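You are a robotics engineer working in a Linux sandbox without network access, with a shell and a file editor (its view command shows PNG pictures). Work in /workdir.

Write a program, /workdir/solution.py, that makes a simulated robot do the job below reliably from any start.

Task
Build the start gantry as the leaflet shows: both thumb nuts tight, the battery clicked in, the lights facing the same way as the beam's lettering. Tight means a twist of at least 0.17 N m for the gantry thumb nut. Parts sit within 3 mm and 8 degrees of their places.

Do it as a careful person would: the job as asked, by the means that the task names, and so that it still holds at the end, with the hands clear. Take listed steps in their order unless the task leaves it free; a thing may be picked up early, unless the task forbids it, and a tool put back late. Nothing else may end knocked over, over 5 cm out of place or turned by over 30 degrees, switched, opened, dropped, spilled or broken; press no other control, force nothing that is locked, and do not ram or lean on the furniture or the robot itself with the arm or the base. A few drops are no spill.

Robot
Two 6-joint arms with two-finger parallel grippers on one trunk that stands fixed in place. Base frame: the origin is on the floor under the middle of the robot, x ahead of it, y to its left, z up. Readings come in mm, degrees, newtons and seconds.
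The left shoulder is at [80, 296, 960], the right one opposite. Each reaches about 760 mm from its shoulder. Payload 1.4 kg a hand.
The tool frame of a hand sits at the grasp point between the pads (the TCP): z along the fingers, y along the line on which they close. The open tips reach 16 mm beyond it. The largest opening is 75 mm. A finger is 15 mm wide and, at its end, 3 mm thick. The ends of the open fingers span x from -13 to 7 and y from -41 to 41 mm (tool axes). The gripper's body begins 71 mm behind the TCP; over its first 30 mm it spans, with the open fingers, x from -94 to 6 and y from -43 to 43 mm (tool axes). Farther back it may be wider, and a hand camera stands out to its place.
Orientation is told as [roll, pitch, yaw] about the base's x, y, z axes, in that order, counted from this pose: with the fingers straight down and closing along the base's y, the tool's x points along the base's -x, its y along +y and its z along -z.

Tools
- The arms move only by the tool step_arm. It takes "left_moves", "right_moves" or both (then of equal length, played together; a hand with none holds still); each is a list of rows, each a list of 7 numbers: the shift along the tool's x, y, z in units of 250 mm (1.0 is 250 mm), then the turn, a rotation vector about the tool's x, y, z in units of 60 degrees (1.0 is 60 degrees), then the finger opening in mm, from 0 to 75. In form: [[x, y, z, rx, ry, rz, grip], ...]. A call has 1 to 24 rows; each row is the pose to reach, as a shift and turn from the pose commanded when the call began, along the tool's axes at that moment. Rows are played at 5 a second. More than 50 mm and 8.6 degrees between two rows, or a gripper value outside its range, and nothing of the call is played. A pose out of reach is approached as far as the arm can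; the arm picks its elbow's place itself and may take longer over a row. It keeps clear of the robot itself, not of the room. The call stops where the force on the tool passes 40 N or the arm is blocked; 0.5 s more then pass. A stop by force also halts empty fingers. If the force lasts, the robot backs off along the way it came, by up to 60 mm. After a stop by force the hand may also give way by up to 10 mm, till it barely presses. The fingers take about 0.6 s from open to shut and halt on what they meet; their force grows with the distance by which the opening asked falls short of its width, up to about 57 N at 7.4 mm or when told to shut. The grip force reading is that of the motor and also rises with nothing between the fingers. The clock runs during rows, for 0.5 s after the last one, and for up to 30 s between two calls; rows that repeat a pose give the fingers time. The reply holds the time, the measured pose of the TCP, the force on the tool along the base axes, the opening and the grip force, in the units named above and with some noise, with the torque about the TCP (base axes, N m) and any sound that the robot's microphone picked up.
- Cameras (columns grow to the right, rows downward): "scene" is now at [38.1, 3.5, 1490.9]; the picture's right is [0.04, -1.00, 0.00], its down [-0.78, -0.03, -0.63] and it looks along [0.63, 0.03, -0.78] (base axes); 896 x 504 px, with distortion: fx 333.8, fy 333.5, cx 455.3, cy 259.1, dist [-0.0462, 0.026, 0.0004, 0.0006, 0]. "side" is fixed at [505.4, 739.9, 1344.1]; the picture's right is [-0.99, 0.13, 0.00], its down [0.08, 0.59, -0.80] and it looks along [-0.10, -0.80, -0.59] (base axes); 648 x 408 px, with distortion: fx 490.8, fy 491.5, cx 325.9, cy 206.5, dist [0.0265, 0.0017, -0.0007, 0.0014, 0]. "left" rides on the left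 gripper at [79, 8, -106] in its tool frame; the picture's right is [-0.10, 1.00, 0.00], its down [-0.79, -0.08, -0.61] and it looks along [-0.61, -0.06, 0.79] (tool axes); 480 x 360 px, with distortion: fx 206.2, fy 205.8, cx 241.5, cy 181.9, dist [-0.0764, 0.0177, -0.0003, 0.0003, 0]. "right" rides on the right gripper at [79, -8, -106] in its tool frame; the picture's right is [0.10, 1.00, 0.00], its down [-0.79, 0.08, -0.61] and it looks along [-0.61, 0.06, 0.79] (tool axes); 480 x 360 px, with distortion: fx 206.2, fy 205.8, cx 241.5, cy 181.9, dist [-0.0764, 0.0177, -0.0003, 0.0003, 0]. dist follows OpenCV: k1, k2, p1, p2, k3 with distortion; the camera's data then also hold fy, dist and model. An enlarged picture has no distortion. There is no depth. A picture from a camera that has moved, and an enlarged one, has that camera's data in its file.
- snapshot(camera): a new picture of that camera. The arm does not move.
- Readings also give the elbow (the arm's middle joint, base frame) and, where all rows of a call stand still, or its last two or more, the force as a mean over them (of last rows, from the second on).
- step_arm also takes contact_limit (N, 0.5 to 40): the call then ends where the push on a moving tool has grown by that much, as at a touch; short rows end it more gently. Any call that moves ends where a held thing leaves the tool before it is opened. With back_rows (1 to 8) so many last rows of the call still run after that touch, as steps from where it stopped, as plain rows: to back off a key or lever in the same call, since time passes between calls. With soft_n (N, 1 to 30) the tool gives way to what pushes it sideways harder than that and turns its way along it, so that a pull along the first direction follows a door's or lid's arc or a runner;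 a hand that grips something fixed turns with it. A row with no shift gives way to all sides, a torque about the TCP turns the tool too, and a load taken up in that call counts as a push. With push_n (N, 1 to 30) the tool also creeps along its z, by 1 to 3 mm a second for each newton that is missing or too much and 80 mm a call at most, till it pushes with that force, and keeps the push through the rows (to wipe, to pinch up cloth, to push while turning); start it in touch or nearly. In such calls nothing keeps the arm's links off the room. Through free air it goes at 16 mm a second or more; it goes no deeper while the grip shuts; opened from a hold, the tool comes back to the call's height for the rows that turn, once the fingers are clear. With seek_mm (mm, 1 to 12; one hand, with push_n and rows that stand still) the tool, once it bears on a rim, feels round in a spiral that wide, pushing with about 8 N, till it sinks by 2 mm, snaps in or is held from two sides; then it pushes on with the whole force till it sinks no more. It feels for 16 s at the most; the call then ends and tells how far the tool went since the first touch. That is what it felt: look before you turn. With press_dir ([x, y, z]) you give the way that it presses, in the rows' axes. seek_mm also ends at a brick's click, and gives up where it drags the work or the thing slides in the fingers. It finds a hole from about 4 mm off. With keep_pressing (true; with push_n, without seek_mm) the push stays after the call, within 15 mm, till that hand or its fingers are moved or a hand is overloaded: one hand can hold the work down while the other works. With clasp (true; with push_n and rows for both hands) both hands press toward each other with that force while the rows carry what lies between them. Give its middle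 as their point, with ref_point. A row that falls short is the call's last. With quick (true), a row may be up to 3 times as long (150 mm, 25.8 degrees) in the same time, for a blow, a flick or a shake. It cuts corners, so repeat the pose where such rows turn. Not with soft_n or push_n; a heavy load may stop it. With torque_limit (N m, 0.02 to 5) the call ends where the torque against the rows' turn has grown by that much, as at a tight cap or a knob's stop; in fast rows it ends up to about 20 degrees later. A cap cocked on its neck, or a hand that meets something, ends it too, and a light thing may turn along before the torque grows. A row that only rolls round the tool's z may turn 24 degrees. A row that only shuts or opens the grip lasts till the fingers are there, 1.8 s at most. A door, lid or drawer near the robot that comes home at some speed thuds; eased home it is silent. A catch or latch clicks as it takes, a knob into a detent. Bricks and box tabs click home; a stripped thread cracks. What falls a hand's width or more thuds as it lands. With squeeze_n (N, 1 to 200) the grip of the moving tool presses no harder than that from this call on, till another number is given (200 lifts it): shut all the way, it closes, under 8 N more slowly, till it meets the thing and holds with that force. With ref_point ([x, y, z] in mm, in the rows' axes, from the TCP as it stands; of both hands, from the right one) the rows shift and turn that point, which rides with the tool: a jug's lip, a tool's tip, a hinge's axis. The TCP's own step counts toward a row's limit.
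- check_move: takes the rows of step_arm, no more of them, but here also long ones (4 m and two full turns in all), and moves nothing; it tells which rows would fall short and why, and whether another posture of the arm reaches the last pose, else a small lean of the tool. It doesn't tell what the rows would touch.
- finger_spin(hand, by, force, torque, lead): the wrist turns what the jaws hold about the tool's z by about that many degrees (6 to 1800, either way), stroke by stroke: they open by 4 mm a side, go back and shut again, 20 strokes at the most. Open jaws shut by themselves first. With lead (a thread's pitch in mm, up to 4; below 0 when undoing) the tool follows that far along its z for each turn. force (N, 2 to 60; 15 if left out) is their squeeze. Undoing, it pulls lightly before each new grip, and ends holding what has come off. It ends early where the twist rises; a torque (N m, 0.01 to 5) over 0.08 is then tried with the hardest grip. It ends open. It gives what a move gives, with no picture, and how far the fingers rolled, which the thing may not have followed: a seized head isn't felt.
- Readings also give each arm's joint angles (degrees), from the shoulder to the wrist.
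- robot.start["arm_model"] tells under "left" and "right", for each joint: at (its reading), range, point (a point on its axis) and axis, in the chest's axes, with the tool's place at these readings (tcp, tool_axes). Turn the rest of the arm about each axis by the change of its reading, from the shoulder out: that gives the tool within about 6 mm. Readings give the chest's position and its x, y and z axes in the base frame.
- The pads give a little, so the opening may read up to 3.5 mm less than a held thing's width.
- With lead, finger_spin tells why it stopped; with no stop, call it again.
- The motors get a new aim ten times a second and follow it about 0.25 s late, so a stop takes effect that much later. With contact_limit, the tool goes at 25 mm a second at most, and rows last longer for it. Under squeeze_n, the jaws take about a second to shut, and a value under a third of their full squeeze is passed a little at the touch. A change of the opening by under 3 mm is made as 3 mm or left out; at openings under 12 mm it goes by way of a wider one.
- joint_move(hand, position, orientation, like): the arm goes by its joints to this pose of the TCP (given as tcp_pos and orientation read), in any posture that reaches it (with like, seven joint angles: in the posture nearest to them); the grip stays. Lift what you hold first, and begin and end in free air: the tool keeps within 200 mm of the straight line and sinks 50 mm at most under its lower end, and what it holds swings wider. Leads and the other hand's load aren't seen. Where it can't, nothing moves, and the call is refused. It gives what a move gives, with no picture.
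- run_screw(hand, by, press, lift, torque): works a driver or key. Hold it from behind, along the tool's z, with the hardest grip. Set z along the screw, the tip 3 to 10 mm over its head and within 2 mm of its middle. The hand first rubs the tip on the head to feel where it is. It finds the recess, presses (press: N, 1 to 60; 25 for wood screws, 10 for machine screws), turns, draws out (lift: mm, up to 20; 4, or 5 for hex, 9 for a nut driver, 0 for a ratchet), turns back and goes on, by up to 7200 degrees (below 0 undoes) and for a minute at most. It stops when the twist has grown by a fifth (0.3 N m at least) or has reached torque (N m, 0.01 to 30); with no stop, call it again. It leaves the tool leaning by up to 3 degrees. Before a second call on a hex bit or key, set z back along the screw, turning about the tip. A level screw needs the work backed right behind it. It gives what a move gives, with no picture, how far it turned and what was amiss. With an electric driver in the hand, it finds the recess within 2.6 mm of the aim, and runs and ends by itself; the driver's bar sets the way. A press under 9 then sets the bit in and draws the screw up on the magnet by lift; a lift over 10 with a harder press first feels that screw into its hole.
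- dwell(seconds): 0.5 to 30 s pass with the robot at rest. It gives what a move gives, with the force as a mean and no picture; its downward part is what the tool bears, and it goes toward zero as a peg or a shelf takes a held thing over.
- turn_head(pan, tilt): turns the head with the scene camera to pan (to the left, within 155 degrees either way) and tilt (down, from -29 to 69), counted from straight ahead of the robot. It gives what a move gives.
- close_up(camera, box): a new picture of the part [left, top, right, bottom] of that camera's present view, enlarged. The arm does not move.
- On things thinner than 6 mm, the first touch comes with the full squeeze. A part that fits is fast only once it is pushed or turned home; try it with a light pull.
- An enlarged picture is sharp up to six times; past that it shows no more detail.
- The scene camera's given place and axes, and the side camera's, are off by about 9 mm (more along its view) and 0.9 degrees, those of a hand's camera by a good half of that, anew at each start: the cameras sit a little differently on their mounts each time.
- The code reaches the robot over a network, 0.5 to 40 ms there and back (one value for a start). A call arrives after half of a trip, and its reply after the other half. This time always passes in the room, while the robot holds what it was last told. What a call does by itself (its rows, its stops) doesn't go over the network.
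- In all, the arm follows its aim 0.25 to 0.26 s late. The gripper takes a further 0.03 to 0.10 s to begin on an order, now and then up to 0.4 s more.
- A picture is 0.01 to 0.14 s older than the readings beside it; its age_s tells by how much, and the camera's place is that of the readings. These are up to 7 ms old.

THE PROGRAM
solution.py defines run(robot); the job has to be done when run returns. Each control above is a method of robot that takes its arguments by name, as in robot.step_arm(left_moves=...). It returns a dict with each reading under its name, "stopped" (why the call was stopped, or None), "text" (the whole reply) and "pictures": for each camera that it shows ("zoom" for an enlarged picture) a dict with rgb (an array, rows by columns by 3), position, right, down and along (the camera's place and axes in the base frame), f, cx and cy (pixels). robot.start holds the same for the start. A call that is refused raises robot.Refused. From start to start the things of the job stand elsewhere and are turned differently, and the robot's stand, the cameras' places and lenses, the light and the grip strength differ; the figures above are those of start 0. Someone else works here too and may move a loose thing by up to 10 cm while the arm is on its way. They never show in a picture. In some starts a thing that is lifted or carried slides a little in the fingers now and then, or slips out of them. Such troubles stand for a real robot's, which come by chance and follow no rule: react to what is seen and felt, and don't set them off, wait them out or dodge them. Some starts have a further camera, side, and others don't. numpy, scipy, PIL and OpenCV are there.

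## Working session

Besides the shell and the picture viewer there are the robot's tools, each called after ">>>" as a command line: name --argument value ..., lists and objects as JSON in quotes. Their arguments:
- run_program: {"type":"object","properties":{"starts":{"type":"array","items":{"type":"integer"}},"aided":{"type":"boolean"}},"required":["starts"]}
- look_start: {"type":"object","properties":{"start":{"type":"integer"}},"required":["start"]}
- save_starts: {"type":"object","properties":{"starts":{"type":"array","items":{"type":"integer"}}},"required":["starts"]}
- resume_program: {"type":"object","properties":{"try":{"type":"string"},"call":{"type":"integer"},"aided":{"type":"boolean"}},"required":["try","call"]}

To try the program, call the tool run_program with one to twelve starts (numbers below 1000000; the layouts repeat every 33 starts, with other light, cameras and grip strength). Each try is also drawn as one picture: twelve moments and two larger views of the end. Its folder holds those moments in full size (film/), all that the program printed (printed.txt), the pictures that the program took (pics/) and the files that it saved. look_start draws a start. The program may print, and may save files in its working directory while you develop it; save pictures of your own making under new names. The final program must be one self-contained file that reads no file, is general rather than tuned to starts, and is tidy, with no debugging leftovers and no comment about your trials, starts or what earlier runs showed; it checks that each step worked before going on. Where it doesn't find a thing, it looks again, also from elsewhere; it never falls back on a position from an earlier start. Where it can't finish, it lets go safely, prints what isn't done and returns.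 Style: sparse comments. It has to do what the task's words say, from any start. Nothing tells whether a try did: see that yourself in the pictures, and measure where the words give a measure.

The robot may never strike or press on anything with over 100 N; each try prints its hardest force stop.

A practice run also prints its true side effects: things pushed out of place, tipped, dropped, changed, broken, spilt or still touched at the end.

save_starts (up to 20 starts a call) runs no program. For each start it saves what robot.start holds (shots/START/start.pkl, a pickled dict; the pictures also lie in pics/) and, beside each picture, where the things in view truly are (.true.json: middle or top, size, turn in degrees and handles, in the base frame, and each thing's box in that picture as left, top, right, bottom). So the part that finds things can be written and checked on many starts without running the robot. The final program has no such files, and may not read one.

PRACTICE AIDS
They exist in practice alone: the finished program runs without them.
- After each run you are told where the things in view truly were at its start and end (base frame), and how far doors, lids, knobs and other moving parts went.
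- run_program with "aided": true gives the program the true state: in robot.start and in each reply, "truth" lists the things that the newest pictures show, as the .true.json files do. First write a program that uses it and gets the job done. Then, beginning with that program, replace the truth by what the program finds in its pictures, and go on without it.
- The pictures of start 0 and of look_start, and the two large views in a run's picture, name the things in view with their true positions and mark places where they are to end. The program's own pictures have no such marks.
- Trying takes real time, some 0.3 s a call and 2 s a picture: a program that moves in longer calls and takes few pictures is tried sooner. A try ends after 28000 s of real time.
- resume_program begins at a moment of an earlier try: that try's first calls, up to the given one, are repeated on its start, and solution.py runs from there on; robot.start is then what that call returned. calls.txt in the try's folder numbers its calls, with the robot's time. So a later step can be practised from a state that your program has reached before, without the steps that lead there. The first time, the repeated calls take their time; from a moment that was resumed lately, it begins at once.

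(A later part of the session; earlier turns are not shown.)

```bash
cd /workdir && cat src/g_plan.py
```

```text
# ---------------------------------------------------------------- room to move

FINGER = np.array([(16, -4.65, 2.7), (2.4, -16.9, 5.15), (-11, -29.7, 7.6), (-45, -56, 21.7), (-62, -80, 25)])
BODY = np.array([(-44, 0, z, 33) for z in (-110, -140, -170)] + [(90, 0, -118, 24), (60, 0, -125, 14), (35, 0, -128, 14),
                                                                  (10, 0, -130, 14)], float)
LIMBS = ((1, (0, 0, 264), 50), (2, (80, 0, 50), 45), (2, (160, 0, 60), 42), (3, (0, 0, 0), 45), (3, (35, 0, 55), 38),
         (3, (74, 0, 20), 38), (3, (74, 0, 68), 36))


@functools.lru_cache(32)
def hand_balls(width):
    """Balls that fill the hand, as x, y, z and radius in the tool's frame; the fingers' come first."""
    balls = []
    for z, n in ((14.6, 3), (8.5, 3), (2.4, 4), (-4, 4), (-11, 4), (-21, 4), (-32, 4), (-45, 3)):
        back, thick = (np.interp(z, FINGER[::-1, 0], FINGER[::-1, k]) for k in (1, 2))
        balls += [(x, side * (width + thick) / 2, z, thick / 2) for side in (1, -1)
                  for x in np.linspace(back + thick / 2, 6.5 - thick / 2, n)]
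    half = max(43, width / 2 + 25) - 16
    balls += [(x, y, -76, 20) for x in np.linspace(-77, -11, 4) for y in np.linspace(-half, half, 4)]
    return np.vstack([balls, BODY])


FINGER_BALLS = 58


def arm_balls(hand, q, width, load=np.zeros((0, 4))):
    """The middles and radii of the balls that fill an arm and its load, for one set of joint angles or for many."""
    frames, own = links(hand, q), np.vstack([hand_balls(round(width)), load])
    P = own[:, :3] @ frames[6][..., :3, :3].swapaxes(-1, -2) + frames[6][..., None, :3, 3]
    limbs = np.stack([frames[j][..., :3, :3] @ np.array(p, float) + frames[j][..., :3, 3] for j, p, _ in LIMBS], -2)
    return np.concatenate([P, limbs], -2), np.r_[own[:, 3], [r for _, _, r in LIMBS]]


class Balls:
    """An arm without its fingers, as something that hides things."""

    def __init__(self, hand, q, width):
        P, radii = (a[FINGER_BALLS:] for a in arm_balls(hand, q, width))
        self.P, self.radii = P, radii + 6
        self.centre = (P.min(0) + P.max(0)) / 2
        self.reach = np.linalg.norm(P - self.centre, axis=1).max() + 50

    def hides(self, points, eye):
        rays, d = points - eye, self.P - eye
        lengths = (rays ** 2).sum(1)[:, None]
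        along = rays @ d.T
        t = np.clip(along / lengths, 0, 1)
        return ((d ** 2).sum(1) - 2 * t * along + t * t * lengths < self.radii ** 2).any(1)


ROBOT_BLOCKS = [(tf((-75, 0, 446)), np.array([225, 400, 447.0])), (tf((-20, 0, 1250)), np.array([90, 110, 360.0]))]


def block_distance(P, T, half):
    d = abs((P - T[:3, 3]) @ T[:3, :3]) - half
    d, inside = np.maximum(d, 0), np.minimum(np.maximum(np.maximum(d[..., 0], d[..., 1]), d[..., 2]), 0)
    return np.sqrt(np.einsum('...i,...i', d, d)) + inside


def shape_balls(shape, T):
    """Balls that hold a shape's blocks, in the frame in which it has the pose T."""
    balls = []
    for B, half in shape.blocks:
        pitch = max(np.sort(half)[1], 6) if np.sort(half)[0] > 4 else 6
        counts = np.maximum(np.round(half / pitch), 1).astype(int)
        cells = itertools.product(*(((np.arange(n) + 0.5) / n * 2 - 1) * h for n, h in zip(counts, half)))
        balls += [np.r_[apply(T @ B, p), 0.8 * np.linalg.norm(half / counts)] for p in cells]
    return np.array(balls)


class World:
    """What one arm has to keep clear of, in the robot's frame."""

    def __init__(self, eyes, hand, layout, other_q=None):
        belief, other = eyes.belief, eyes.arms[OTHER[hand]]
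        self.hand, self.back = hand, inv(belief.pose('robot'))
        self.table = self.back @ belief.pose('table')
        self.other = arm_balls(other.hand, other.q if other_q is None else other_q, other.width)
        self.things = []
        for name, T in layout:
            shape, T = eyes.shape(name), self.back @ T
            corners = apply(T, shape.corners)
            self.things.append((corners.min(0), corners.max(0), 5 * (name == 'leaflet'),
                                [(T @ B, half) for B, half in shape.blocks]))

    def clearance(self, q, width, load=np.zeros((0, 4)), enough=25):
        """For each set of joint angles, the millimetres to spare; the fingers need least and may go near the table."""
        P, radii = arm_balls(self.hand, q, width, load)
        radii = radii + np.r_[[0] * FINGER_BALLS, [4] * (len(radii) - FINGER_BALLS - len(LIMBS) - len(load)),
                              [0] * len(load), [8] * len(LIMBS)]
        x, y, z = np.moveaxis((P - self.table[:3, 3]) @ self.table[:3, :3], -1, 0)
        z = z - radii
        z[:, :FINGER_BALLS] = np.minimum(5 * z[:, :FINGER_BALLS] - 6, z[:, :FINGER_BALLS] + 6)
        spare = np.minimum(np.minimum(np.minimum(-x, y) - radii - 5, z), enough).ravel()
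        P, radii = P.reshape(-1, 3), np.tile(radii, len(q))
        x, y, z, span = *P.T, radii + enough
        robot = [((-300, -400, 0), (150, 400, 1600), 8, ROBOT_BLOCKS)]
        for lo, hi, margin, blocks in self.things + robot:
            near = np.nonzero((z - span < hi[2]) & (x - span < hi[0]) & (x + span > lo[0]) & (y - span < hi[1])
                              & (y + span > lo[1]))[0]
            for T, half in blocks if len(near) else ():
                spare[near] = np.minimum(spare[near], block_distance(P[near], T, half) - radii[near] - margin)
        Q, sizes = self.other
        near = np.nonzero((y - span < Q[:, 1].max() + 70) & (y + span > Q[:, 1].min() - 70))[0]
        if len(near):
            spare[near] = np.minimum(spare[near], (cdist(P[near], Q[::2]) - sizes[::2]).min(1) - radii[near] - 20)
        return spare.reshape(len(q), -1).min(1)

    def cost(self, poses, width, rise=30, rough=False, slack=0):
        """What it costs to hold the tool at each pose, to back out of it and to rise from it; infinite if it can't."""
        poses = self.back @ poses
        cost, left = np.full(len(poses), np.inf), np.nonzero(poses[:, 2, 2] < 0.3)[0]
        moves = [(0, 0)] + [(40, 0), (0, rise), (20, 0), (0, rise / 3), (0, rise * 2 / 3)][:0 if rough else 3 + 2 * (rise > 50)]
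        joints, spare, angles = np.full(len(poses), 99.0), np.full(len(poses), 12.0), []
        for back, up in moves:
            angles.append(np.zeros((len(poses), 6)))
            angles[-1][left] = ik(self.hand, raised(poses[left], up) @ tf((0, 0, -back)))
            joints[left] = np.minimum(joints[left], room(angles[-1][left]) - 5 * rough + slack)
            left = left[joints[left] > 2.5]
        for q in angles if not rough else ():
            if len(left):
                spare[left] = np.minimum(spare[left], self.clearance(q[left], width, enough=12) + slack)
                left = left[spare[left] > 0.8]
        cost[left] = 5 / (joints[left] - 1) + 3 / spare[left] + 0.5 * (1 + poses[left, 2, 2])
        return cost

    def route(self, start, end, width, load=np.zeros((0, 4))):
        """Joint angles to pass on a clear way between two postures."""
        ends = self.clearance(np.array([start, end]), width, load)
        places = fk(self.hand, np.array([start, end]))[:, :3, 3]

        def shortfall(q):
            away = cdist(fk(self.hand, q)[:, :3, 3], places) + 60 * cdist(q, [start, end])
            return np.minimum((ends - 1.5 - 0.1 * abs(ends) + 0.14 * away).min(1), 20) - self.clearance(q, width, load)

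        def clear(a, b):
            return shortfall(np.linspace(a, b, 3 + int(np.abs(b - a) @ JOINT_ARMS / 22))[1:-1]).max() <= 0

        if clear(start, end):
            return [end]
        random = np.random.default_rng(0)
        trees = [[[start]], [[end]]]
        for spread in np.geomspace(0.12, 0.9, 14):
            share = random.uniform(-0.1, 1.1, (40, 1)).clip(0, 1)
            vias = start + share * (end - start) + spread * (random.normal(size=(40, 6)) * (0.5, 0.5, 0.6, 1, 0.7, 0.8)
                                                             - (0, 0.5, 0.3, -0.6, 0, 0))
            vias = vias[room(vias) > 1]
            vias = vias[shortfall(vias) <= -2] if len(vias) else vias
            for via in sorted(vias, key=lambda v: (abs(v - start) + abs(v - end)) @ JOINT_ARMS)[:10]:
                joined = []
                for tree in trees:
                    nearest = sorted(tree[1:], key=lambda path: abs(path[-1] - via) @ JOINT_ARMS)[:2]
                    joined += [path for path in [next((p for p in tree[:1] + nearest if clear(p[-1], via)), None)] if path]
                    if joined and joined[-1][0] is tree[0][0]:
                        tree.append(joined[-1] + [via])
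                if len(joined) == 2:
                    return joined[0][1:] + [via] + joined[1][::-1]
        raise Trouble(f'no clear way was found for the {self.hand} arm')


JOINT_ARMS = np.array([450, 450, 400, 250, 170, 110.0])


# ---------------------------------------------------------------- grasps

OPENING = 14
PAD = np.array([(x, 0, z) for z in np.arange(-13, 16, 2.0) for x in np.arange(-29.5, 6, 2.0)
                if x > np.interp(z, FINGER[::-1, 0], FINGER[::-1, 1])])


class Grasps:
    """The ways to pinch a thing: the tool's pose in its frame, the width between the fingers, and a cost."""

    def __init__(self, thing):
        found = []
        for axis, low, high, points in thing.pinches:
            width, flat = high[axis] - low[axis] + 2, [k for k in range(3) if k != axis]
            signs = (1,) if len(thing.twins) > 1 else (1, -1)
            for sign, angle, point, depth in itertools.product(signs, range(0, 360, 15), points, (11, 7, 2, -5)):
                y = sign * np.eye(3)[axis]
                z = -np.eye(3)[flat[1]]
                R = np.c_[np.cross(y, z), y, z] @ ry(angle * RAD)
                G = tf(point, R) @ tf((max(0, 2.5 - 0.3 * depth), 0, -depth))
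                on = apply(G, PAD)[:, flat]
                area = 4 * ((on > np.array(low)[flat]) & (on < np.array(high)[flat])).all(1).sum()
                if area >= 60 and self.fits(thing.shape, G, width):
                    found.append((G, width, 90 / min(area, 320)))
        self.poses, self.widths, self.costs = (np.array(a) for a in zip(*found))

    @staticmethod
    def fits(shape, G, width):
        for opening, back, least in ((0, 0, -0.5), (OPENING, 0, 2), (OPENING, 15, 2), (OPENING, 30, 2)):
            balls = hand_balls(round(width + opening))
            P = apply(G @ tf((0, 0, -back)), balls[:, :3])
            radii = balls[:, 3] + 4 * (np.arange(len(balls)) >= FINGER_BALLS)
            if min((block_distance(P, T, half) - radii).min() for T, half in shape.blocks) < least:
                return False
        return True

    def table(self, world, poses, rise=30, only=None, rough=False):
        """The cost of each grasp on the thing at each of these poses."""
        cost = np.full((len(poses), len(self.poses)), np.inf)
        for width in np.unique(self.widths):
            which = np.nonzero((self.widths == width) & (True if only is None else only))[0]
            tools = (np.array(poses)[:, None] @ self.poses[which]).reshape(-1, 4, 4)
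            cost[:, which] = world.cost(tools, width + OPENING, rise, rough).reshape(len(poses), -1)
        return cost

    def above_table(self, T):
        """Which grasps keep the hand above the table."""
        balls = hand_balls(40)
        tools = T @ self.poses
        return (tools[:, 2, :3] @ balls[:, :3].T + tools[:, 2, 3:] - balls[:, 3]).min(1) > TABLE + 1.2


def plan(worlds, thing, grasps, start, goals, rise, rests, now=None):
    """The first move that leads to a goal: hand, grasp, the twin that it takes, and where to put the thing down first.

    `rests` gives the poses in which it may be put down, by tilt. With the worlds as they are `now`, a first move is
    made in those, and has to end on the table."""
    twins = start @ thing.twins
    picks = {hand: grasps.table(world, twins) + grasps.costs for hand, world in (now or worlds).items()}
    first = np.array([picks[hand].min(0) for hand in worlds])
    last = np.array([grasps.table(world, goals, rise).min(0) for world in worlds.values()])
    if not (np.isfinite(first).any() and np.isfinite(last).any()):
        return None

    def move(cost, stop):
        h, g = np.unravel_index(cost.argmin(), cost.shape)
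        hand = list(worlds)[h]
        return Move(hand, g, thing.twins[picks[hand][:, g].argmin()], stop, cost.min())

    best = move(first + last + (np.inf if now else 0), None)
    if best.cost < first.min() + last.min() + REGRASP:
        return best
    stops, extra, costs = [], [], []
    for poses, tippy in rests():
        twins = poses[:, None] @ thing.twins
        rough = [[grasps.table(world, twins[:, k], only=grasps.above_table(twins[0, k]), rough=True)
                  for k in range(len(thing.twins))] for world in worlds.values()]
        stops, extra, costs = stops + list(poses), extra + list(tippy), costs + [np.min(rough, axis=1)]
    if not stops:
        return best if np.isfinite(best.cost) else None
    costs, extra, checked = np.concatenate(costs, axis=1), np.array(extra) + REGRASP, set()
    for _ in range(80):
        onward, then = last, []
        for _ in range(2):
            then.append((costs + (onward + grasps.costs)[:, None]).min((0, 2)) + extra)
            onward = np.minimum(last, (costs + then[-1][:, None]).min(1))
        total = costs + first[:, None] + then[-1][:, None]
        n = total.min((0, 2)).argmin()
        if total.min() >= best.cost:
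            break
        h, g = np.unravel_index((costs[:, n] + onward + grasps.costs).argmin(), last.shape)
        unchecked = ({n} | ({(costs[h, :, g] + then[0]).argmin()} if onward[h, g] < last[h, g] else set())) - checked
        if not unchecked:
            return move(total[:, n], stops[n])
        for k in unchecked:
            costs[:, k] = [grasps.table(world, stops[k] @ thing.twins).min(0) for world in worlds.values()]
        checked |= unchecked
    return best if np.isfinite(best.cost) else None


REGRASP = 2.0
Move = collections.namedtuple('Move', 'hand grasp twin stop cost')
```

```bash
cd /workdir && cat src/b_shapes.py; cat exp/devtools.py; cat exp/e14.py; cat exp/e11.py; cat build.py; cat lg.sh; cat mt.py
```

```text
# ---------------------------------------------------------------- the parts' shapes

ANY, RED, YELLOW, GREEN, ORANGE, BLUE, GREY, DARK, WHITE, TEAL, WOOD, SHADE, CHEQUER = range(13)


def ring(radius, n=24, centre=(0, 0)):
    a = np.arange(n) * 2 * math.pi / n
    return np.c_[np.cos(a), np.sin(a)] * radius + centre


def rectangle(x0, x1, y0, y1):
    return np.array([(x0, y0), (x1, y0), (x1, y1), (x0, y1)], float)


def sides(outline):
    """Start, vector and outward normal of each side of an anticlockwise outline."""
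    d = np.roll(outline, -1, 0) - outline
    return outline, d, unit(np.c_[d[:, 1], -d[:, 0]])


def lifted(xy, z):
    xy = np.atleast_2d(xy)
    return np.c_[xy, np.full(len(xy), float(z))]


class Shape:
    """Convex solids and painted marks, sampled along their edges and over their skin."""

    def __init__(self, step, grain):
        self.step, self.grain = step, grain
        self.hulls, self.blocks, self.edges, self.skin = [], [], [], []

    def line(self, F, a, b, n1, n2, out, colour, radius=0.0, crease=True):
        length = np.linalg.norm(b - a)
        n = max(1, round(length / self.step))
        R = F[:3, :3]
        rest = np.r_[R @ unit(b - a), R @ n1, R @ n2, R @ out, radius, crease, colour, length / n, len(self.edges)]
        points = apply(F, a + np.outer((np.arange(n) + 0.5) / n, b - a))
        self.edges.append(np.c_[points, np.tile(rest, (n, 1))])

    def patch(self, F, corner, u, v, normal, colour, outline=None):
        nu, nv = (max(1, round(np.linalg.norm(d) / self.grain)) for d in (u, v))
        a, b = (g.reshape(-1, 1) for g in np.meshgrid((np.arange(nu) + 0.5) / nu, (np.arange(nv) + 0.5) / nv))
        P = corner + a * u + b * v
        if outline is not None:
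            start, _, out = sides(outline)
            P = P[(P[:, :2] @ out.T <= (start * out).sum(1)).all(1)]
        rest = np.r_[F[:3, :3] @ normal, np.linalg.norm(np.cross(u, v)) / (nu * nv), colour]
        self.skin.append(np.c_[apply(F, P), np.tile(rest, (len(P), 1))])

    def prism(self, outline, z0, z1, colour, F=tf(), radius=0.0, edges=True, block=True):
        start, d, out = sides(outline)
        lo, hi = outline.min(0), outline.max(0)
        normals = np.vstack([lifted(out, 0), EZ, -EZ]) @ F[:3, :3].T
        offsets = np.r_[(start * out).sum(1), z1, -z0] - 0.3 * radius - 0.15
        self.hulls.append((normals, offsets + normals @ F[:3, 3]))
        if block:
            self.blocks.append((F @ tf(np.r_[(lo + hi) / 2, (z0 + z1) / 2]), np.r_[hi - lo, z1 - z0] / 2))
        for z, n in ((z0, -EZ), (z1, EZ)):
            self.patch(F, np.r_[lo, z], (hi - lo)[0] * EX, (hi - lo)[1] * EY, n, colour, outline)
        core = outline - radius * (out + np.roll(out, 1, 0))
        out = lifted(out, 0)
        for i, (a, b) in enumerate(zip(core, np.roll(core, -1, 0))):
            self.patch(F, np.r_[start[i], z0], np.r_[d[i], 0], (z1 - z0) * EZ, out[i], colour)
            if edges:
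                low, high, sharp = z0 + radius, z1 - radius, radius < 0.7
                for z, n in ((low, -EZ), (high, EZ)):
                    self.line(F, np.r_[a, z], np.r_[b, z], out[i], n, out[i] + n, colour, radius, sharp)
                self.line(F, np.r_[a, low], np.r_[a, high], out[i], out[i - 1], out[i] + out[i - 1], colour,
                          radius, sharp and len(outline) == 4)

    def box(self, x0, x1, y0, y1, z0, z1, colour, **more):
        self.prism(rectangle(x0, x1, y0, y1), z0, z1, colour, **more)

    def loft(self, low, high, colour, edges=True, capped=False):
        """A tapering block between two anticlockwise quadrangles."""
        rise, run = high - low, np.roll(low, -1, 0) - low
        out = unit(np.cross(run, rise))
        normals = np.vstack([out, -EZ, EZ])
        self.hulls.append((normals, (normals * np.vstack([low, low[0], high[0]])).sum(1) - 0.15))
        for i in range(4 * edges):
            top = high[(i + 1) % 4] - high[i]
            self.patch(tf(), low[i] + (run[i] - top) / 4, (run[i] + top) / 2, rise[i] - (run[i] - top) / 2, out[i], colour)
            self.line(tf(), low[i], high[i], out[i], out[i - 1], out[i] + out[i - 1], colour, crease=False)
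            if capped:
                self.line(tf(), high[i], high[(i + 1) % 4], out[i], EZ, out[i] + EZ, colour, crease=False)

    def rim(self, outline, which, colour, F):
        start, d, out = (lifted(v, 0) for v in sides(outline))
        for i in which:
            self.line(F, start[i], start[i] + d[i], EZ, EZ, out[i], colour)

    def mark(self, outline, z, colour, F=tf(), edges=True):
        start, _, out = sides(outline)
        self.rim(outline, range(len(outline) * edges), colour, F @ tf((0, 0, z)))
        for S in self.skin:
            P = apply(inv(F), S[:, :3])
            inside = (P[:, :2] @ out.T <= (start * out).sum(1)).all(1) & (abs(P[:, 2] - z) < 0.5)
            S[inside & (S[:, 3:6] @ F[:3, 2] > 0.9), 7] = colour

    def socket(self, x, half, wall, z0, z1, colour, edges=True):
        a, b = half
        self.box(x - a - wall, x + a + wall, -b - wall, -b, z0, z1, colour, edges=False)
        self.box(x - a - wall, x + a + wall, b, b + wall, z0, z1, colour, edges=False)
        self.box(x - a - wall, x - a, -b, b, z0, z1, colour, edges=False)
        self.box(x + a, x + a + wall, -b, b, z0, z1, colour, edges=False)
        start, d, out = (lifted(v, 0) for v in sides(rectangle(x - a - wall, x + a + wall, -b - wall, b + wall)))
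        for i, corner in enumerate(start + z1 * EZ if edges else ()):
            self.line(tf(), corner, corner + d[i], out[i], EZ, out[i] + EZ, colour)
            self.line(tf(), corner - (z1 - z0) * EZ, corner, out[i], out[i - 1], out[i] + out[i - 1], colour)

    def done(self):
        self.edges, self.skin = np.vstack([np.zeros((0, 20))] + self.edges), np.vstack(self.skin)
        self.normals = np.vstack([n for n, _ in self.hulls])
        self.offsets = np.concatenate([d for _, d in self.hulls])
        self.firsts = np.cumsum([0] + [len(d) for _, d in self.hulls[:-1]])
        self.corners = np.vstack([apply(T, half * CUBE) for T, half in self.blocks])
        self.centre = (self.corners.min(0) + self.corners.max(0)) / 2
        self.reach = np.linalg.norm(self.corners - self.centre, axis=1).max()
        return self

    def hides(self, points, eye):
        """Which of the points this shape hides from the eye; both are given in its frame."""
        if not len(points):
            return np.zeros(0, bool)
        height = points @ self.normals.T - self.offsets
        rate = (eye - points) @ self.normals.T
        t = -height / np.where(abs(rate) < 1e-9, 1e-9, rate)
        enter = np.maximum.reduceat(np.where(rate < 0, t, 0), self.firsts, axis=1)
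        leave = np.minimum.reduceat(np.where(rate >= 0, t, 1), self.firsts, axis=1)
        return (np.maximum(enter, 0) < np.minimum(leave, 1)).any(1)


CUBE = np.array(list(itertools.product((-1, 1), repeat=3)), float)
FRONT = tf(R=rx(90 * RAD))
TABLE_DEPTH, TABLE_WIDTH = 525.0, 1045.0
ROD_X, ROD_TOP, PLATE, TOWER, BEAM = 125.0, 159.0, 6.8, 120.0, 16.0
LIGHT_X = {'red': -30.0, 'yellow': 0.0, 'green': 30.0}
FLAG_X, BATTERY_X, PEG = D('flagx', 72.0), D('batx', -72.0), 12.0


def base_shape():
    s = Shape(2.0, 4.7)
    s.box(-149.7, 149.7, -34.9, 34.9, PLATE - 4.9, PLATE, DARK, radius=0.6)
    s.box(-140, 140, -25, 25, 0, PLATE - 4.9, ANY, edges=False)
    for i, j in itertools.product(range(-7, 8), range(-1, 2)):
        if (i + j) % 2 == 0:
            s.mark(rectangle(-7, 7, -7, 7) + (14 * i, 14 * j), PLATE + 0.4, WHITE)
    for x in (-ROD_X, ROD_X):
        s.socket(x, (13, 13), 3, PLATE, PLATE + 8, DARK, edges=False)
        s.prism(ring(2.95, 12, (x, 0)), PLATE, ROD_TOP - 0.7, ANY)
        s.mark(ring(2.1, 12, (x, 0)), ROD_TOP, ANY)
    return s.done()


def beam_shape():
    s = Shape(1.5, 4.0)
    t = D('beam', 16.0)
    s.box(-D('beaml', 143), D('beaml', 143), -D('beamw', 13), D('beamw', 13), 0, t, BLUE, radius=D('beamr', 0.01))
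    for F, z in ((tf(), t), (tf(R=rx(math.pi)), 0)):
        for x in (-D('holex', ROD_X), D('holex', ROD_X)):
            s.mark(ring(D('holer', 3.4), 16, (x, 0)), z, ANY, F)
        h = D('sqhole', 5.35)
        for x in (-D('lightx', 30), 0, D('lightx', 30), D('flagx', 72.0)):
            s.mark(rectangle(x - h, x + h, -h, h), z, ANY, F)
    bx = D('batx', -72.0)
    s.socket(bx, (D('sockl', 13.6), D('sockw', 9.15)), 3, t, t + D('sockh', 7), BLUE)
    for x in (-D('studx', 6), D('studx', 6)):
        s.mark(ring(D('studr', 3), 12, (bx + x, 0)), t + D('studz', 0.1), WHITE)
    s.mark(rectangle(-38, 38, 3, 13), 13, ANY, FRONT, edges=False)
    return s.done()


def tower_shape():
    s = Shape(1.5, 4.0)
    w = D('towerw', 12.0)
    s.box(-w, w, -w, w, D('tower0', 0), D('tower1', TOWER), GREY, radius=D('towerr', 0.71))
    for F, z in ((tf(), TOWER), (tf(R=rx(math.pi)), 0)):
        s.mark(ring(D('bore', 3.4), 16), z, ANY, F)
    return s.done()


def nut_shape():
    s = Shape(1.0, 2.0)
    s.prism(ring(D('nutr', 12.6), 36), D('nut0', 0.5), D('nut1', 12.0), ORANGE)
    s.mark(ring(D('insr', 4.6), 16), D('insz', 12.3), ANY)
    s.mark(ring(D('nutbore', 2.8), 16), D('insz', 12.3), ANY)
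    return s.done()


def battery_shape():
    s = Shape(1.0, 2.0)
    s.box(-D('batw', 13), D('batw', 13), -D('batt', 8.5), D('batt', 8.5), 0, D('batl', 46), DARK, radius=D('batr', 1.3))
    w = D('labw', 12.4)
    s.mark(rectangle(-w, w, D('s0', 36.7), D('s1', 40.6)), D('batt', 8.5), TEAL, FRONT)
    s.mark(rectangle(-w, w, D('s2', 33.3), D('s3', 35.05)), D('batt', 8.5), TEAL, FRONT)
    s.mark(rectangle(-9, 9, 7, 29), 8.5, ANY, FRONT, edges=False)
    return s.done()


def light_shape(colour):
    s = Shape(1.0, 2.0)
    p = D('peg', 5.0)
    s.box(-p, p, -p, p, 0, PEG, colour, radius=D('pegr', 0.5))
    s.box(-D('lw', 12), D('lw', 12), -D('ld', 10), D('ld', 10), D('l0', PEG), D('l1', 40), colour, radius=D('lr', 2.0))
    s.prism(ring(D('ringr', 10.0), 24, (0, D('ringz', 26.6))), D('ld', 10), D('ringd', 13), DARK, FRONT)
    s.mark(ring(D('ringi', 8.7), 24, (0, D('ringz', 26.6))), D('ringd', 13), ANY, FRONT)
    return s.done()


def flag_shape():
    s = Shape(1.0, 2.0)
    p = D('peg', 5.0)
    s.box(-p, p, -p, p, 0, PEG, WHITE, radius=D('pegr', 0.5))
    s.box(-D('fw', 9), D('fw', 9), -D('fw', 9), D('fw', 9), D('f0', PEG), D('f1', 34.0), WHITE, radius=D('fr', 1.5))
    s.prism(ring(D('poler', 1.5), 8), D('f1', 34.0), D('pole1', 88), ANY)
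    x0, x1, z0, z1 = D('cx0', 1.2), D('cx1', 37.3), D('cz0', 59), D('cz1', 86)
    s.box(x0, x1, -0.4, 0.4, z0, z1, WHITE, edges=False)
    for F, sign in ((FRONT, 1), (tf(R=rz(math.pi)) @ FRONT, -1)):
        for i, j in itertools.product(range(4), range(3)):
            a, b = sorted(sign * (x0 + (x1 - x0) * k / 4) for k in (i, i + 1))
            s.mark(rectangle(a, b, z0 + (z1 - z0) * j / 3, z0 + (z1 - z0) * (j + 1) / 3), 0.4, ANY, F)
    return s.done()


def hand_shape(width):
    """The fingers at this opening and the gripper's body, in the tool's frame."""
    s = Shape(1.0, 4.0)
    stations = ((-62, -80, 1, 25), (-45, D('b3', -56.2), D('i3', 2.4), D('t3', 21.7)), (D('z2', -11.1), D('b2', -29.7), D('i2', 1.0), D('t2', 7.55)),
                (D('z1', 2.4), D('b1', -16.9), D('i1', 0.12), D('t1', 5.15)), (16, D('b0', -4.65), D('i0', 0.13), D('t0', 2.7)))
    for side in (1, -1):
        rings = [lifted(rectangle(back, 6.5, *sorted(side * (width / 2 + np.array(faces)))), z)
                 for z, back, *faces in stations]
        for k in range(4):
            s.loft(rings[k], rings[k + 1], DARK, edges=k > 0, capped=k == 3)
    s.box(-94, 12, -width / 2 - 26, width / 2 + 26, -95, -54, ANY, edges=False)
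    return s.done()


def leaflet_shape():
    """A tent of two leaning sheets, from the middle of its front foot; only that foot stands out from the wall."""
    s = Shape(4.0, 10.0)
    front, w = tf(R=rx(-D('lean', 17) * RAD)), D('leafw', 210)
    for F in (front, tf((0, 160, 0), rz(math.pi)) @ front):
        s.box(-w, w, 0, 0.4, 0, 300, ANY, F=F, edges=False)
    for strip in ((-w, w, 0, 12), (-w, 12 - w, 0, 90), (w - 12, w, 0, 90)):
        s.mark(rectangle(*strip), 0, WHITE, front @ FRONT, edges=False)
    s.rim(rectangle(-w, w, 0, 90), (0, 1, 3), WHITE, front @ FRONT)
    return s.done()


def rack_shape():
    s = Shape(1.5, 4.0)
    s.box(-D('rackl', 104.7), D('rackl', 104.7), -D('rackw', 18), D('rackw', 18), 0, D('rackh', 16), ANY)
    for x in (-1.5, -0.5, 0.5, 1.5):
        s.mark(rectangle(-D('rackq', 5.6), D('rackq', 5.6), -D('rackq', 5.6), D('rackq', 5.6)) + (x * D('rackp', 52), 0), D('rackh', 16), SHADE)
    return s.done()


def table_shape():
    """The table's top, from its far right corner."""
    s = Shape(8.0, 40.0)
    top = rectangle(-TABLE_DEPTH, 0, 0, TABLE_WIDTH)
    s.prism(top, -0.4, 0, WOOD, edges=False)
    s.rim(top, (0, 1, 2), WOOD, tf())
    return s.done()


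import pickle, time, sys, traceback
class Log:
    before = 0
    def __init__(s, robot):
        s.r = robot; s.log = []; s.start = robot.start; s.Refused = robot.Refused; s.t = 0; s.n = 0; s.add('start', {}, robot.start)
    def add(s, n, k, r):
        d = {a: b for a, b in r.items() if a != 'pictures'}
        d['pics'] = {c: {a: b for a, b in p.items() if a != 'rgb'} for c, p in r.get('pictures', {}).items()}
        s.t = r.get('t', s.t); s.log.append((n, k, d))
    def save(s): pickle.dump(s.log, open('log.pkl', 'wb'))
    def __getattr__(s, n):
        def f(**k):
            try: r = getattr(s.r, n)(**k)
            except s.Refused as e:
                s.add(n, k, {'refused': str(e)}); open('log.txt', 'a').write(f'REFUSED {n} {e}\n'); raise
            s.add(n, k, r)
            odd = [l for l in r.get('text', '').splitlines() if n != 'close_up' and not l.startswith(('t:', 'left', 'right', 'chest', 'head', 'stops so', 'taken', 'stopped ', 'stopped in'))]
            if odd or r.get('stopped'): open('log.txt', 'a').write(f'{s.t:5.0f} [{len(s.log)}] SAYS {(r.get("stopped") or "")[:90]} {odd}\n'[:300].rstrip() + '\n')
            return r
        return f
np.set_printoptions(precision=2, suppress=True, linewidth=200)
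SC = np.array([1, 1, 1, RAD, RAD, RAD])
def _trace(self, views, name, best, blockers, tried=()):
    view = views[0]; im = np.clip(view.image[..., ::-1], 0, 255).astype(np.uint8).copy()
    shape = table_shape() if name == 'table' else self.shape(name)
    e = seen_edges(view, shape, best.pose, blockers, .5)
    if e is not None:
        for (u, v), k in zip(e['uv'], edge_terms(view, e, best.pose, .2)[3]): cv2.circle(im, (int(u*16), int(v*16)), 10, (0,255,0) if k > .5 else (255,0,255), -1, cv2.LINE_AA, 4)
    n = len(self.robot.log); off = gap(best.pose, self.belief.pose(name)) / SC if name in self.known + list(SIDE) else np.zeros(6)
    text = f'{n} t{self.robot.t:.0f} {view.camera[:5]} {name} b{best.backed:.2f} c{best.coloured:.2f} L{best.length:.0f}'
    cv2.putText(im, text, (2, 13), 0, .45, (0,0,255), 1); cv2.putText(im, str(off.round(1)), (2, 28), 0, .45, (0,0,255), 1)
    self.k = getattr(self, 'k', 0) + 1
    cv2.imwrite(f'f{self.k:03d}_{name.replace(" ", "")}.jpg', im, [cv2.IMWRITE_JPEG_QUALITY, 85])
    open('log.txt', 'a').write(f'      f{self.k:03d} {text} {off.round(1)}{" id" if tried else ""}\n')
def _note(self, text):
    open('log.txt', 'a').write(f'{self.robot.t:5.0f} [{len(self.robot.log)}] {text}\n')
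if 'Eyes' in globals(): Eyes.trace = _trace
if 'Hands' in globals(): Hands.note = _note
def checkpoint(j, tag):
    n = len(j.robot.log) - 1 + getattr(j.robot, 'before', 0)
    s = dict(belief=j.belief.__dict__, eyes={k: getattr(j.eyes, k) for k in ('known', 'phantoms', 'wood')},
             lenses={c: {k: (v.shape if k == 'rgb' else v) for k, v in p.items()} for c, p in j.eyes.lenses.items()},
             arms={h: {k: ({a: b for a, b in v.items() if a != 'pictures'} if k == 'reply' else v) for k, v in a.__dict__.items() if k not in ('robot', 'belief')} for h, a in j.arms.items()},
             job={k: v for k, v in j.__dict__.items() if k in ('fitted', 'site', 'done')}, n=n)
    pickle.dump(s, open(f'ck{n:04d}_{tag.replace(" ", "")}.pkl', 'wb'))
def resumed(robot, path):
    s = pickle.load(open(path, 'rb')); r = Log(robot); r.before = s['n']
    pics = {c.split()[0]: dict(p, rgb=np.zeros(p['rgb'], np.uint8)) for c, p in s['lenses'].items()}
    r.start = dict(s['arms']['left']['reply'], **{k: v for k, v in s['arms']['right']['reply'].items() if k.startswith('right')}, pictures=pics)
    j = Builder(r); j.belief.__dict__.update(s['belief']); j.eyes.__dict__.update(s['eyes']); j.__dict__.update(s['job'])
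    for h, a in j.arms.items(): a.__dict__.update(s['arms'][h])
    return r, j
if 'Builder' in globals():
    _persist = Builder.persist
    def _kept(self, step, *args):
        checkpoint(self, step.__name__ + ''.join(args)); return _persist(self, step, *args)
    Builder.persist = _kept
CK, FIRST = '/workdir/runs/017_start7/ck0644_stepbattery.pkl', 'battery'
def run(robot):
    r, j = resumed(robot, CK)
    try:
        names = list(j.seats)
        for name in names[names.index(FIRST):]: j.persist(j.step, name)
        for hand in SIDE: j.park(hand)
    except Trouble as e: print('GAVE UP', e)
    except Exception: print(traceback.format_exc()[-900:])
    r.save()
def run(robot):
    r = Log(robot); j = Builder(r); t0 = time.process_time()
    try: j.build()
    except Trouble as e: print('GAVE UP', e)
    except Exception: print(traceback.format_exc()[-600:])
    r.save(); print('cpu', round(time.process_time() - t0))
import sys,re,glob,json,os
"""build.py [extra files]: dev build. build.py final: the tidy program."""
src=''.join(open(f).read() for f in sorted(glob.glob('/workdir/src/*.py')))
src=re.sub(r"D\('\w+', *(-?[\w.]+)\)",r'\1',src)
if sys.argv[1:]==['final']:
    src=''.join(l for l in src.splitlines(True) if not l.rstrip().endswith('#D'))
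else:
    src+=open('/workdir/exp/devtools.py').read()+''.join(open(f).read() for f in sys.argv[1:])
open('/workdir/solution.py','w').write(src);compile(src,'solution.py','exec');print(src.count('\n'),'lines')
#!/bin/bash
# lg.sh RUN [a]: notes of a run (a = with vision lines)
for d in runs/$1*; do echo "## $d"; if [ -z "$2" ]; then grep -v '^      f' $d/log.txt; else cat $d/log.txt; fi | sed -E 's/ +/ /g; s/\[ /[/g; s/([0-9]\.[0-9])[0-9]/\1/g'; done
"""mt.py RUN k1 k2 ... : montage of trace pictures, each scaled to 480 wide"""
import sys,glob,cv2,numpy as np
d=glob.glob('runs/'+sys.argv[1]+'*')[0]
ims=[]
for k in sys.argv[2:]:
    f=glob.glob(f'{d}/f{int(k):03d}_*')[0] if k.isdigit() else f'{d}/{k}'
    im=cv2.imread(f);s=480/im.shape[1];im=cv2.resize(im,None,fx=s,fy=s,interpolation=cv2.INTER_AREA)
    o=np.zeros((360,480,3),np.uint8);o[:im.shape[0]]=im[:360];cv2.putText(o,k[-20:],(2,354),0,.5,(0,255,255),1);ims.append(o)
c=min(len(ims),3 if len(ims)!=4 else 2)
while len(ims)%c: ims.append(np.zeros_like(ims[0]))
cv2.imwrite('v/m.png',np.vstack([np.hstack(ims[i:i+c]) for i in range(0,len(ims),c)]))
```

```bash
cd /workdir && python3 mt.py 019 34 36 52; ls runs/019_start7 | head -30; ls runs/019_start7 | wc -l
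```

```text
calls.txt
ck0644_stepbattery.pkl
f001_battery.jpg
f002_battery.jpg
f003_battery.jpg
f004_battery.jpg
f005_battery.jpg
f006_battery.jpg
f007_battery.jpg
f008_battery.jpg
f009_battery.jpg
f010_battery.jpg
f011_battery.jpg
f012_battery.jpg
f013_battery.jpg
f014_battery.jpg
f015_beam.jpg
f016_base.jpg
f017_beam.jpg
f018_battery.jpg
f019_beam.jpg
f020_battery.jpg
f021_beam.jpg
f022_battery.jpg
f023_beam.jpg
f024_battery.jpg
f025_beam.jpg
f026_battery.jpg
f027_beam.jpg
f028_battery.jpg
635
```

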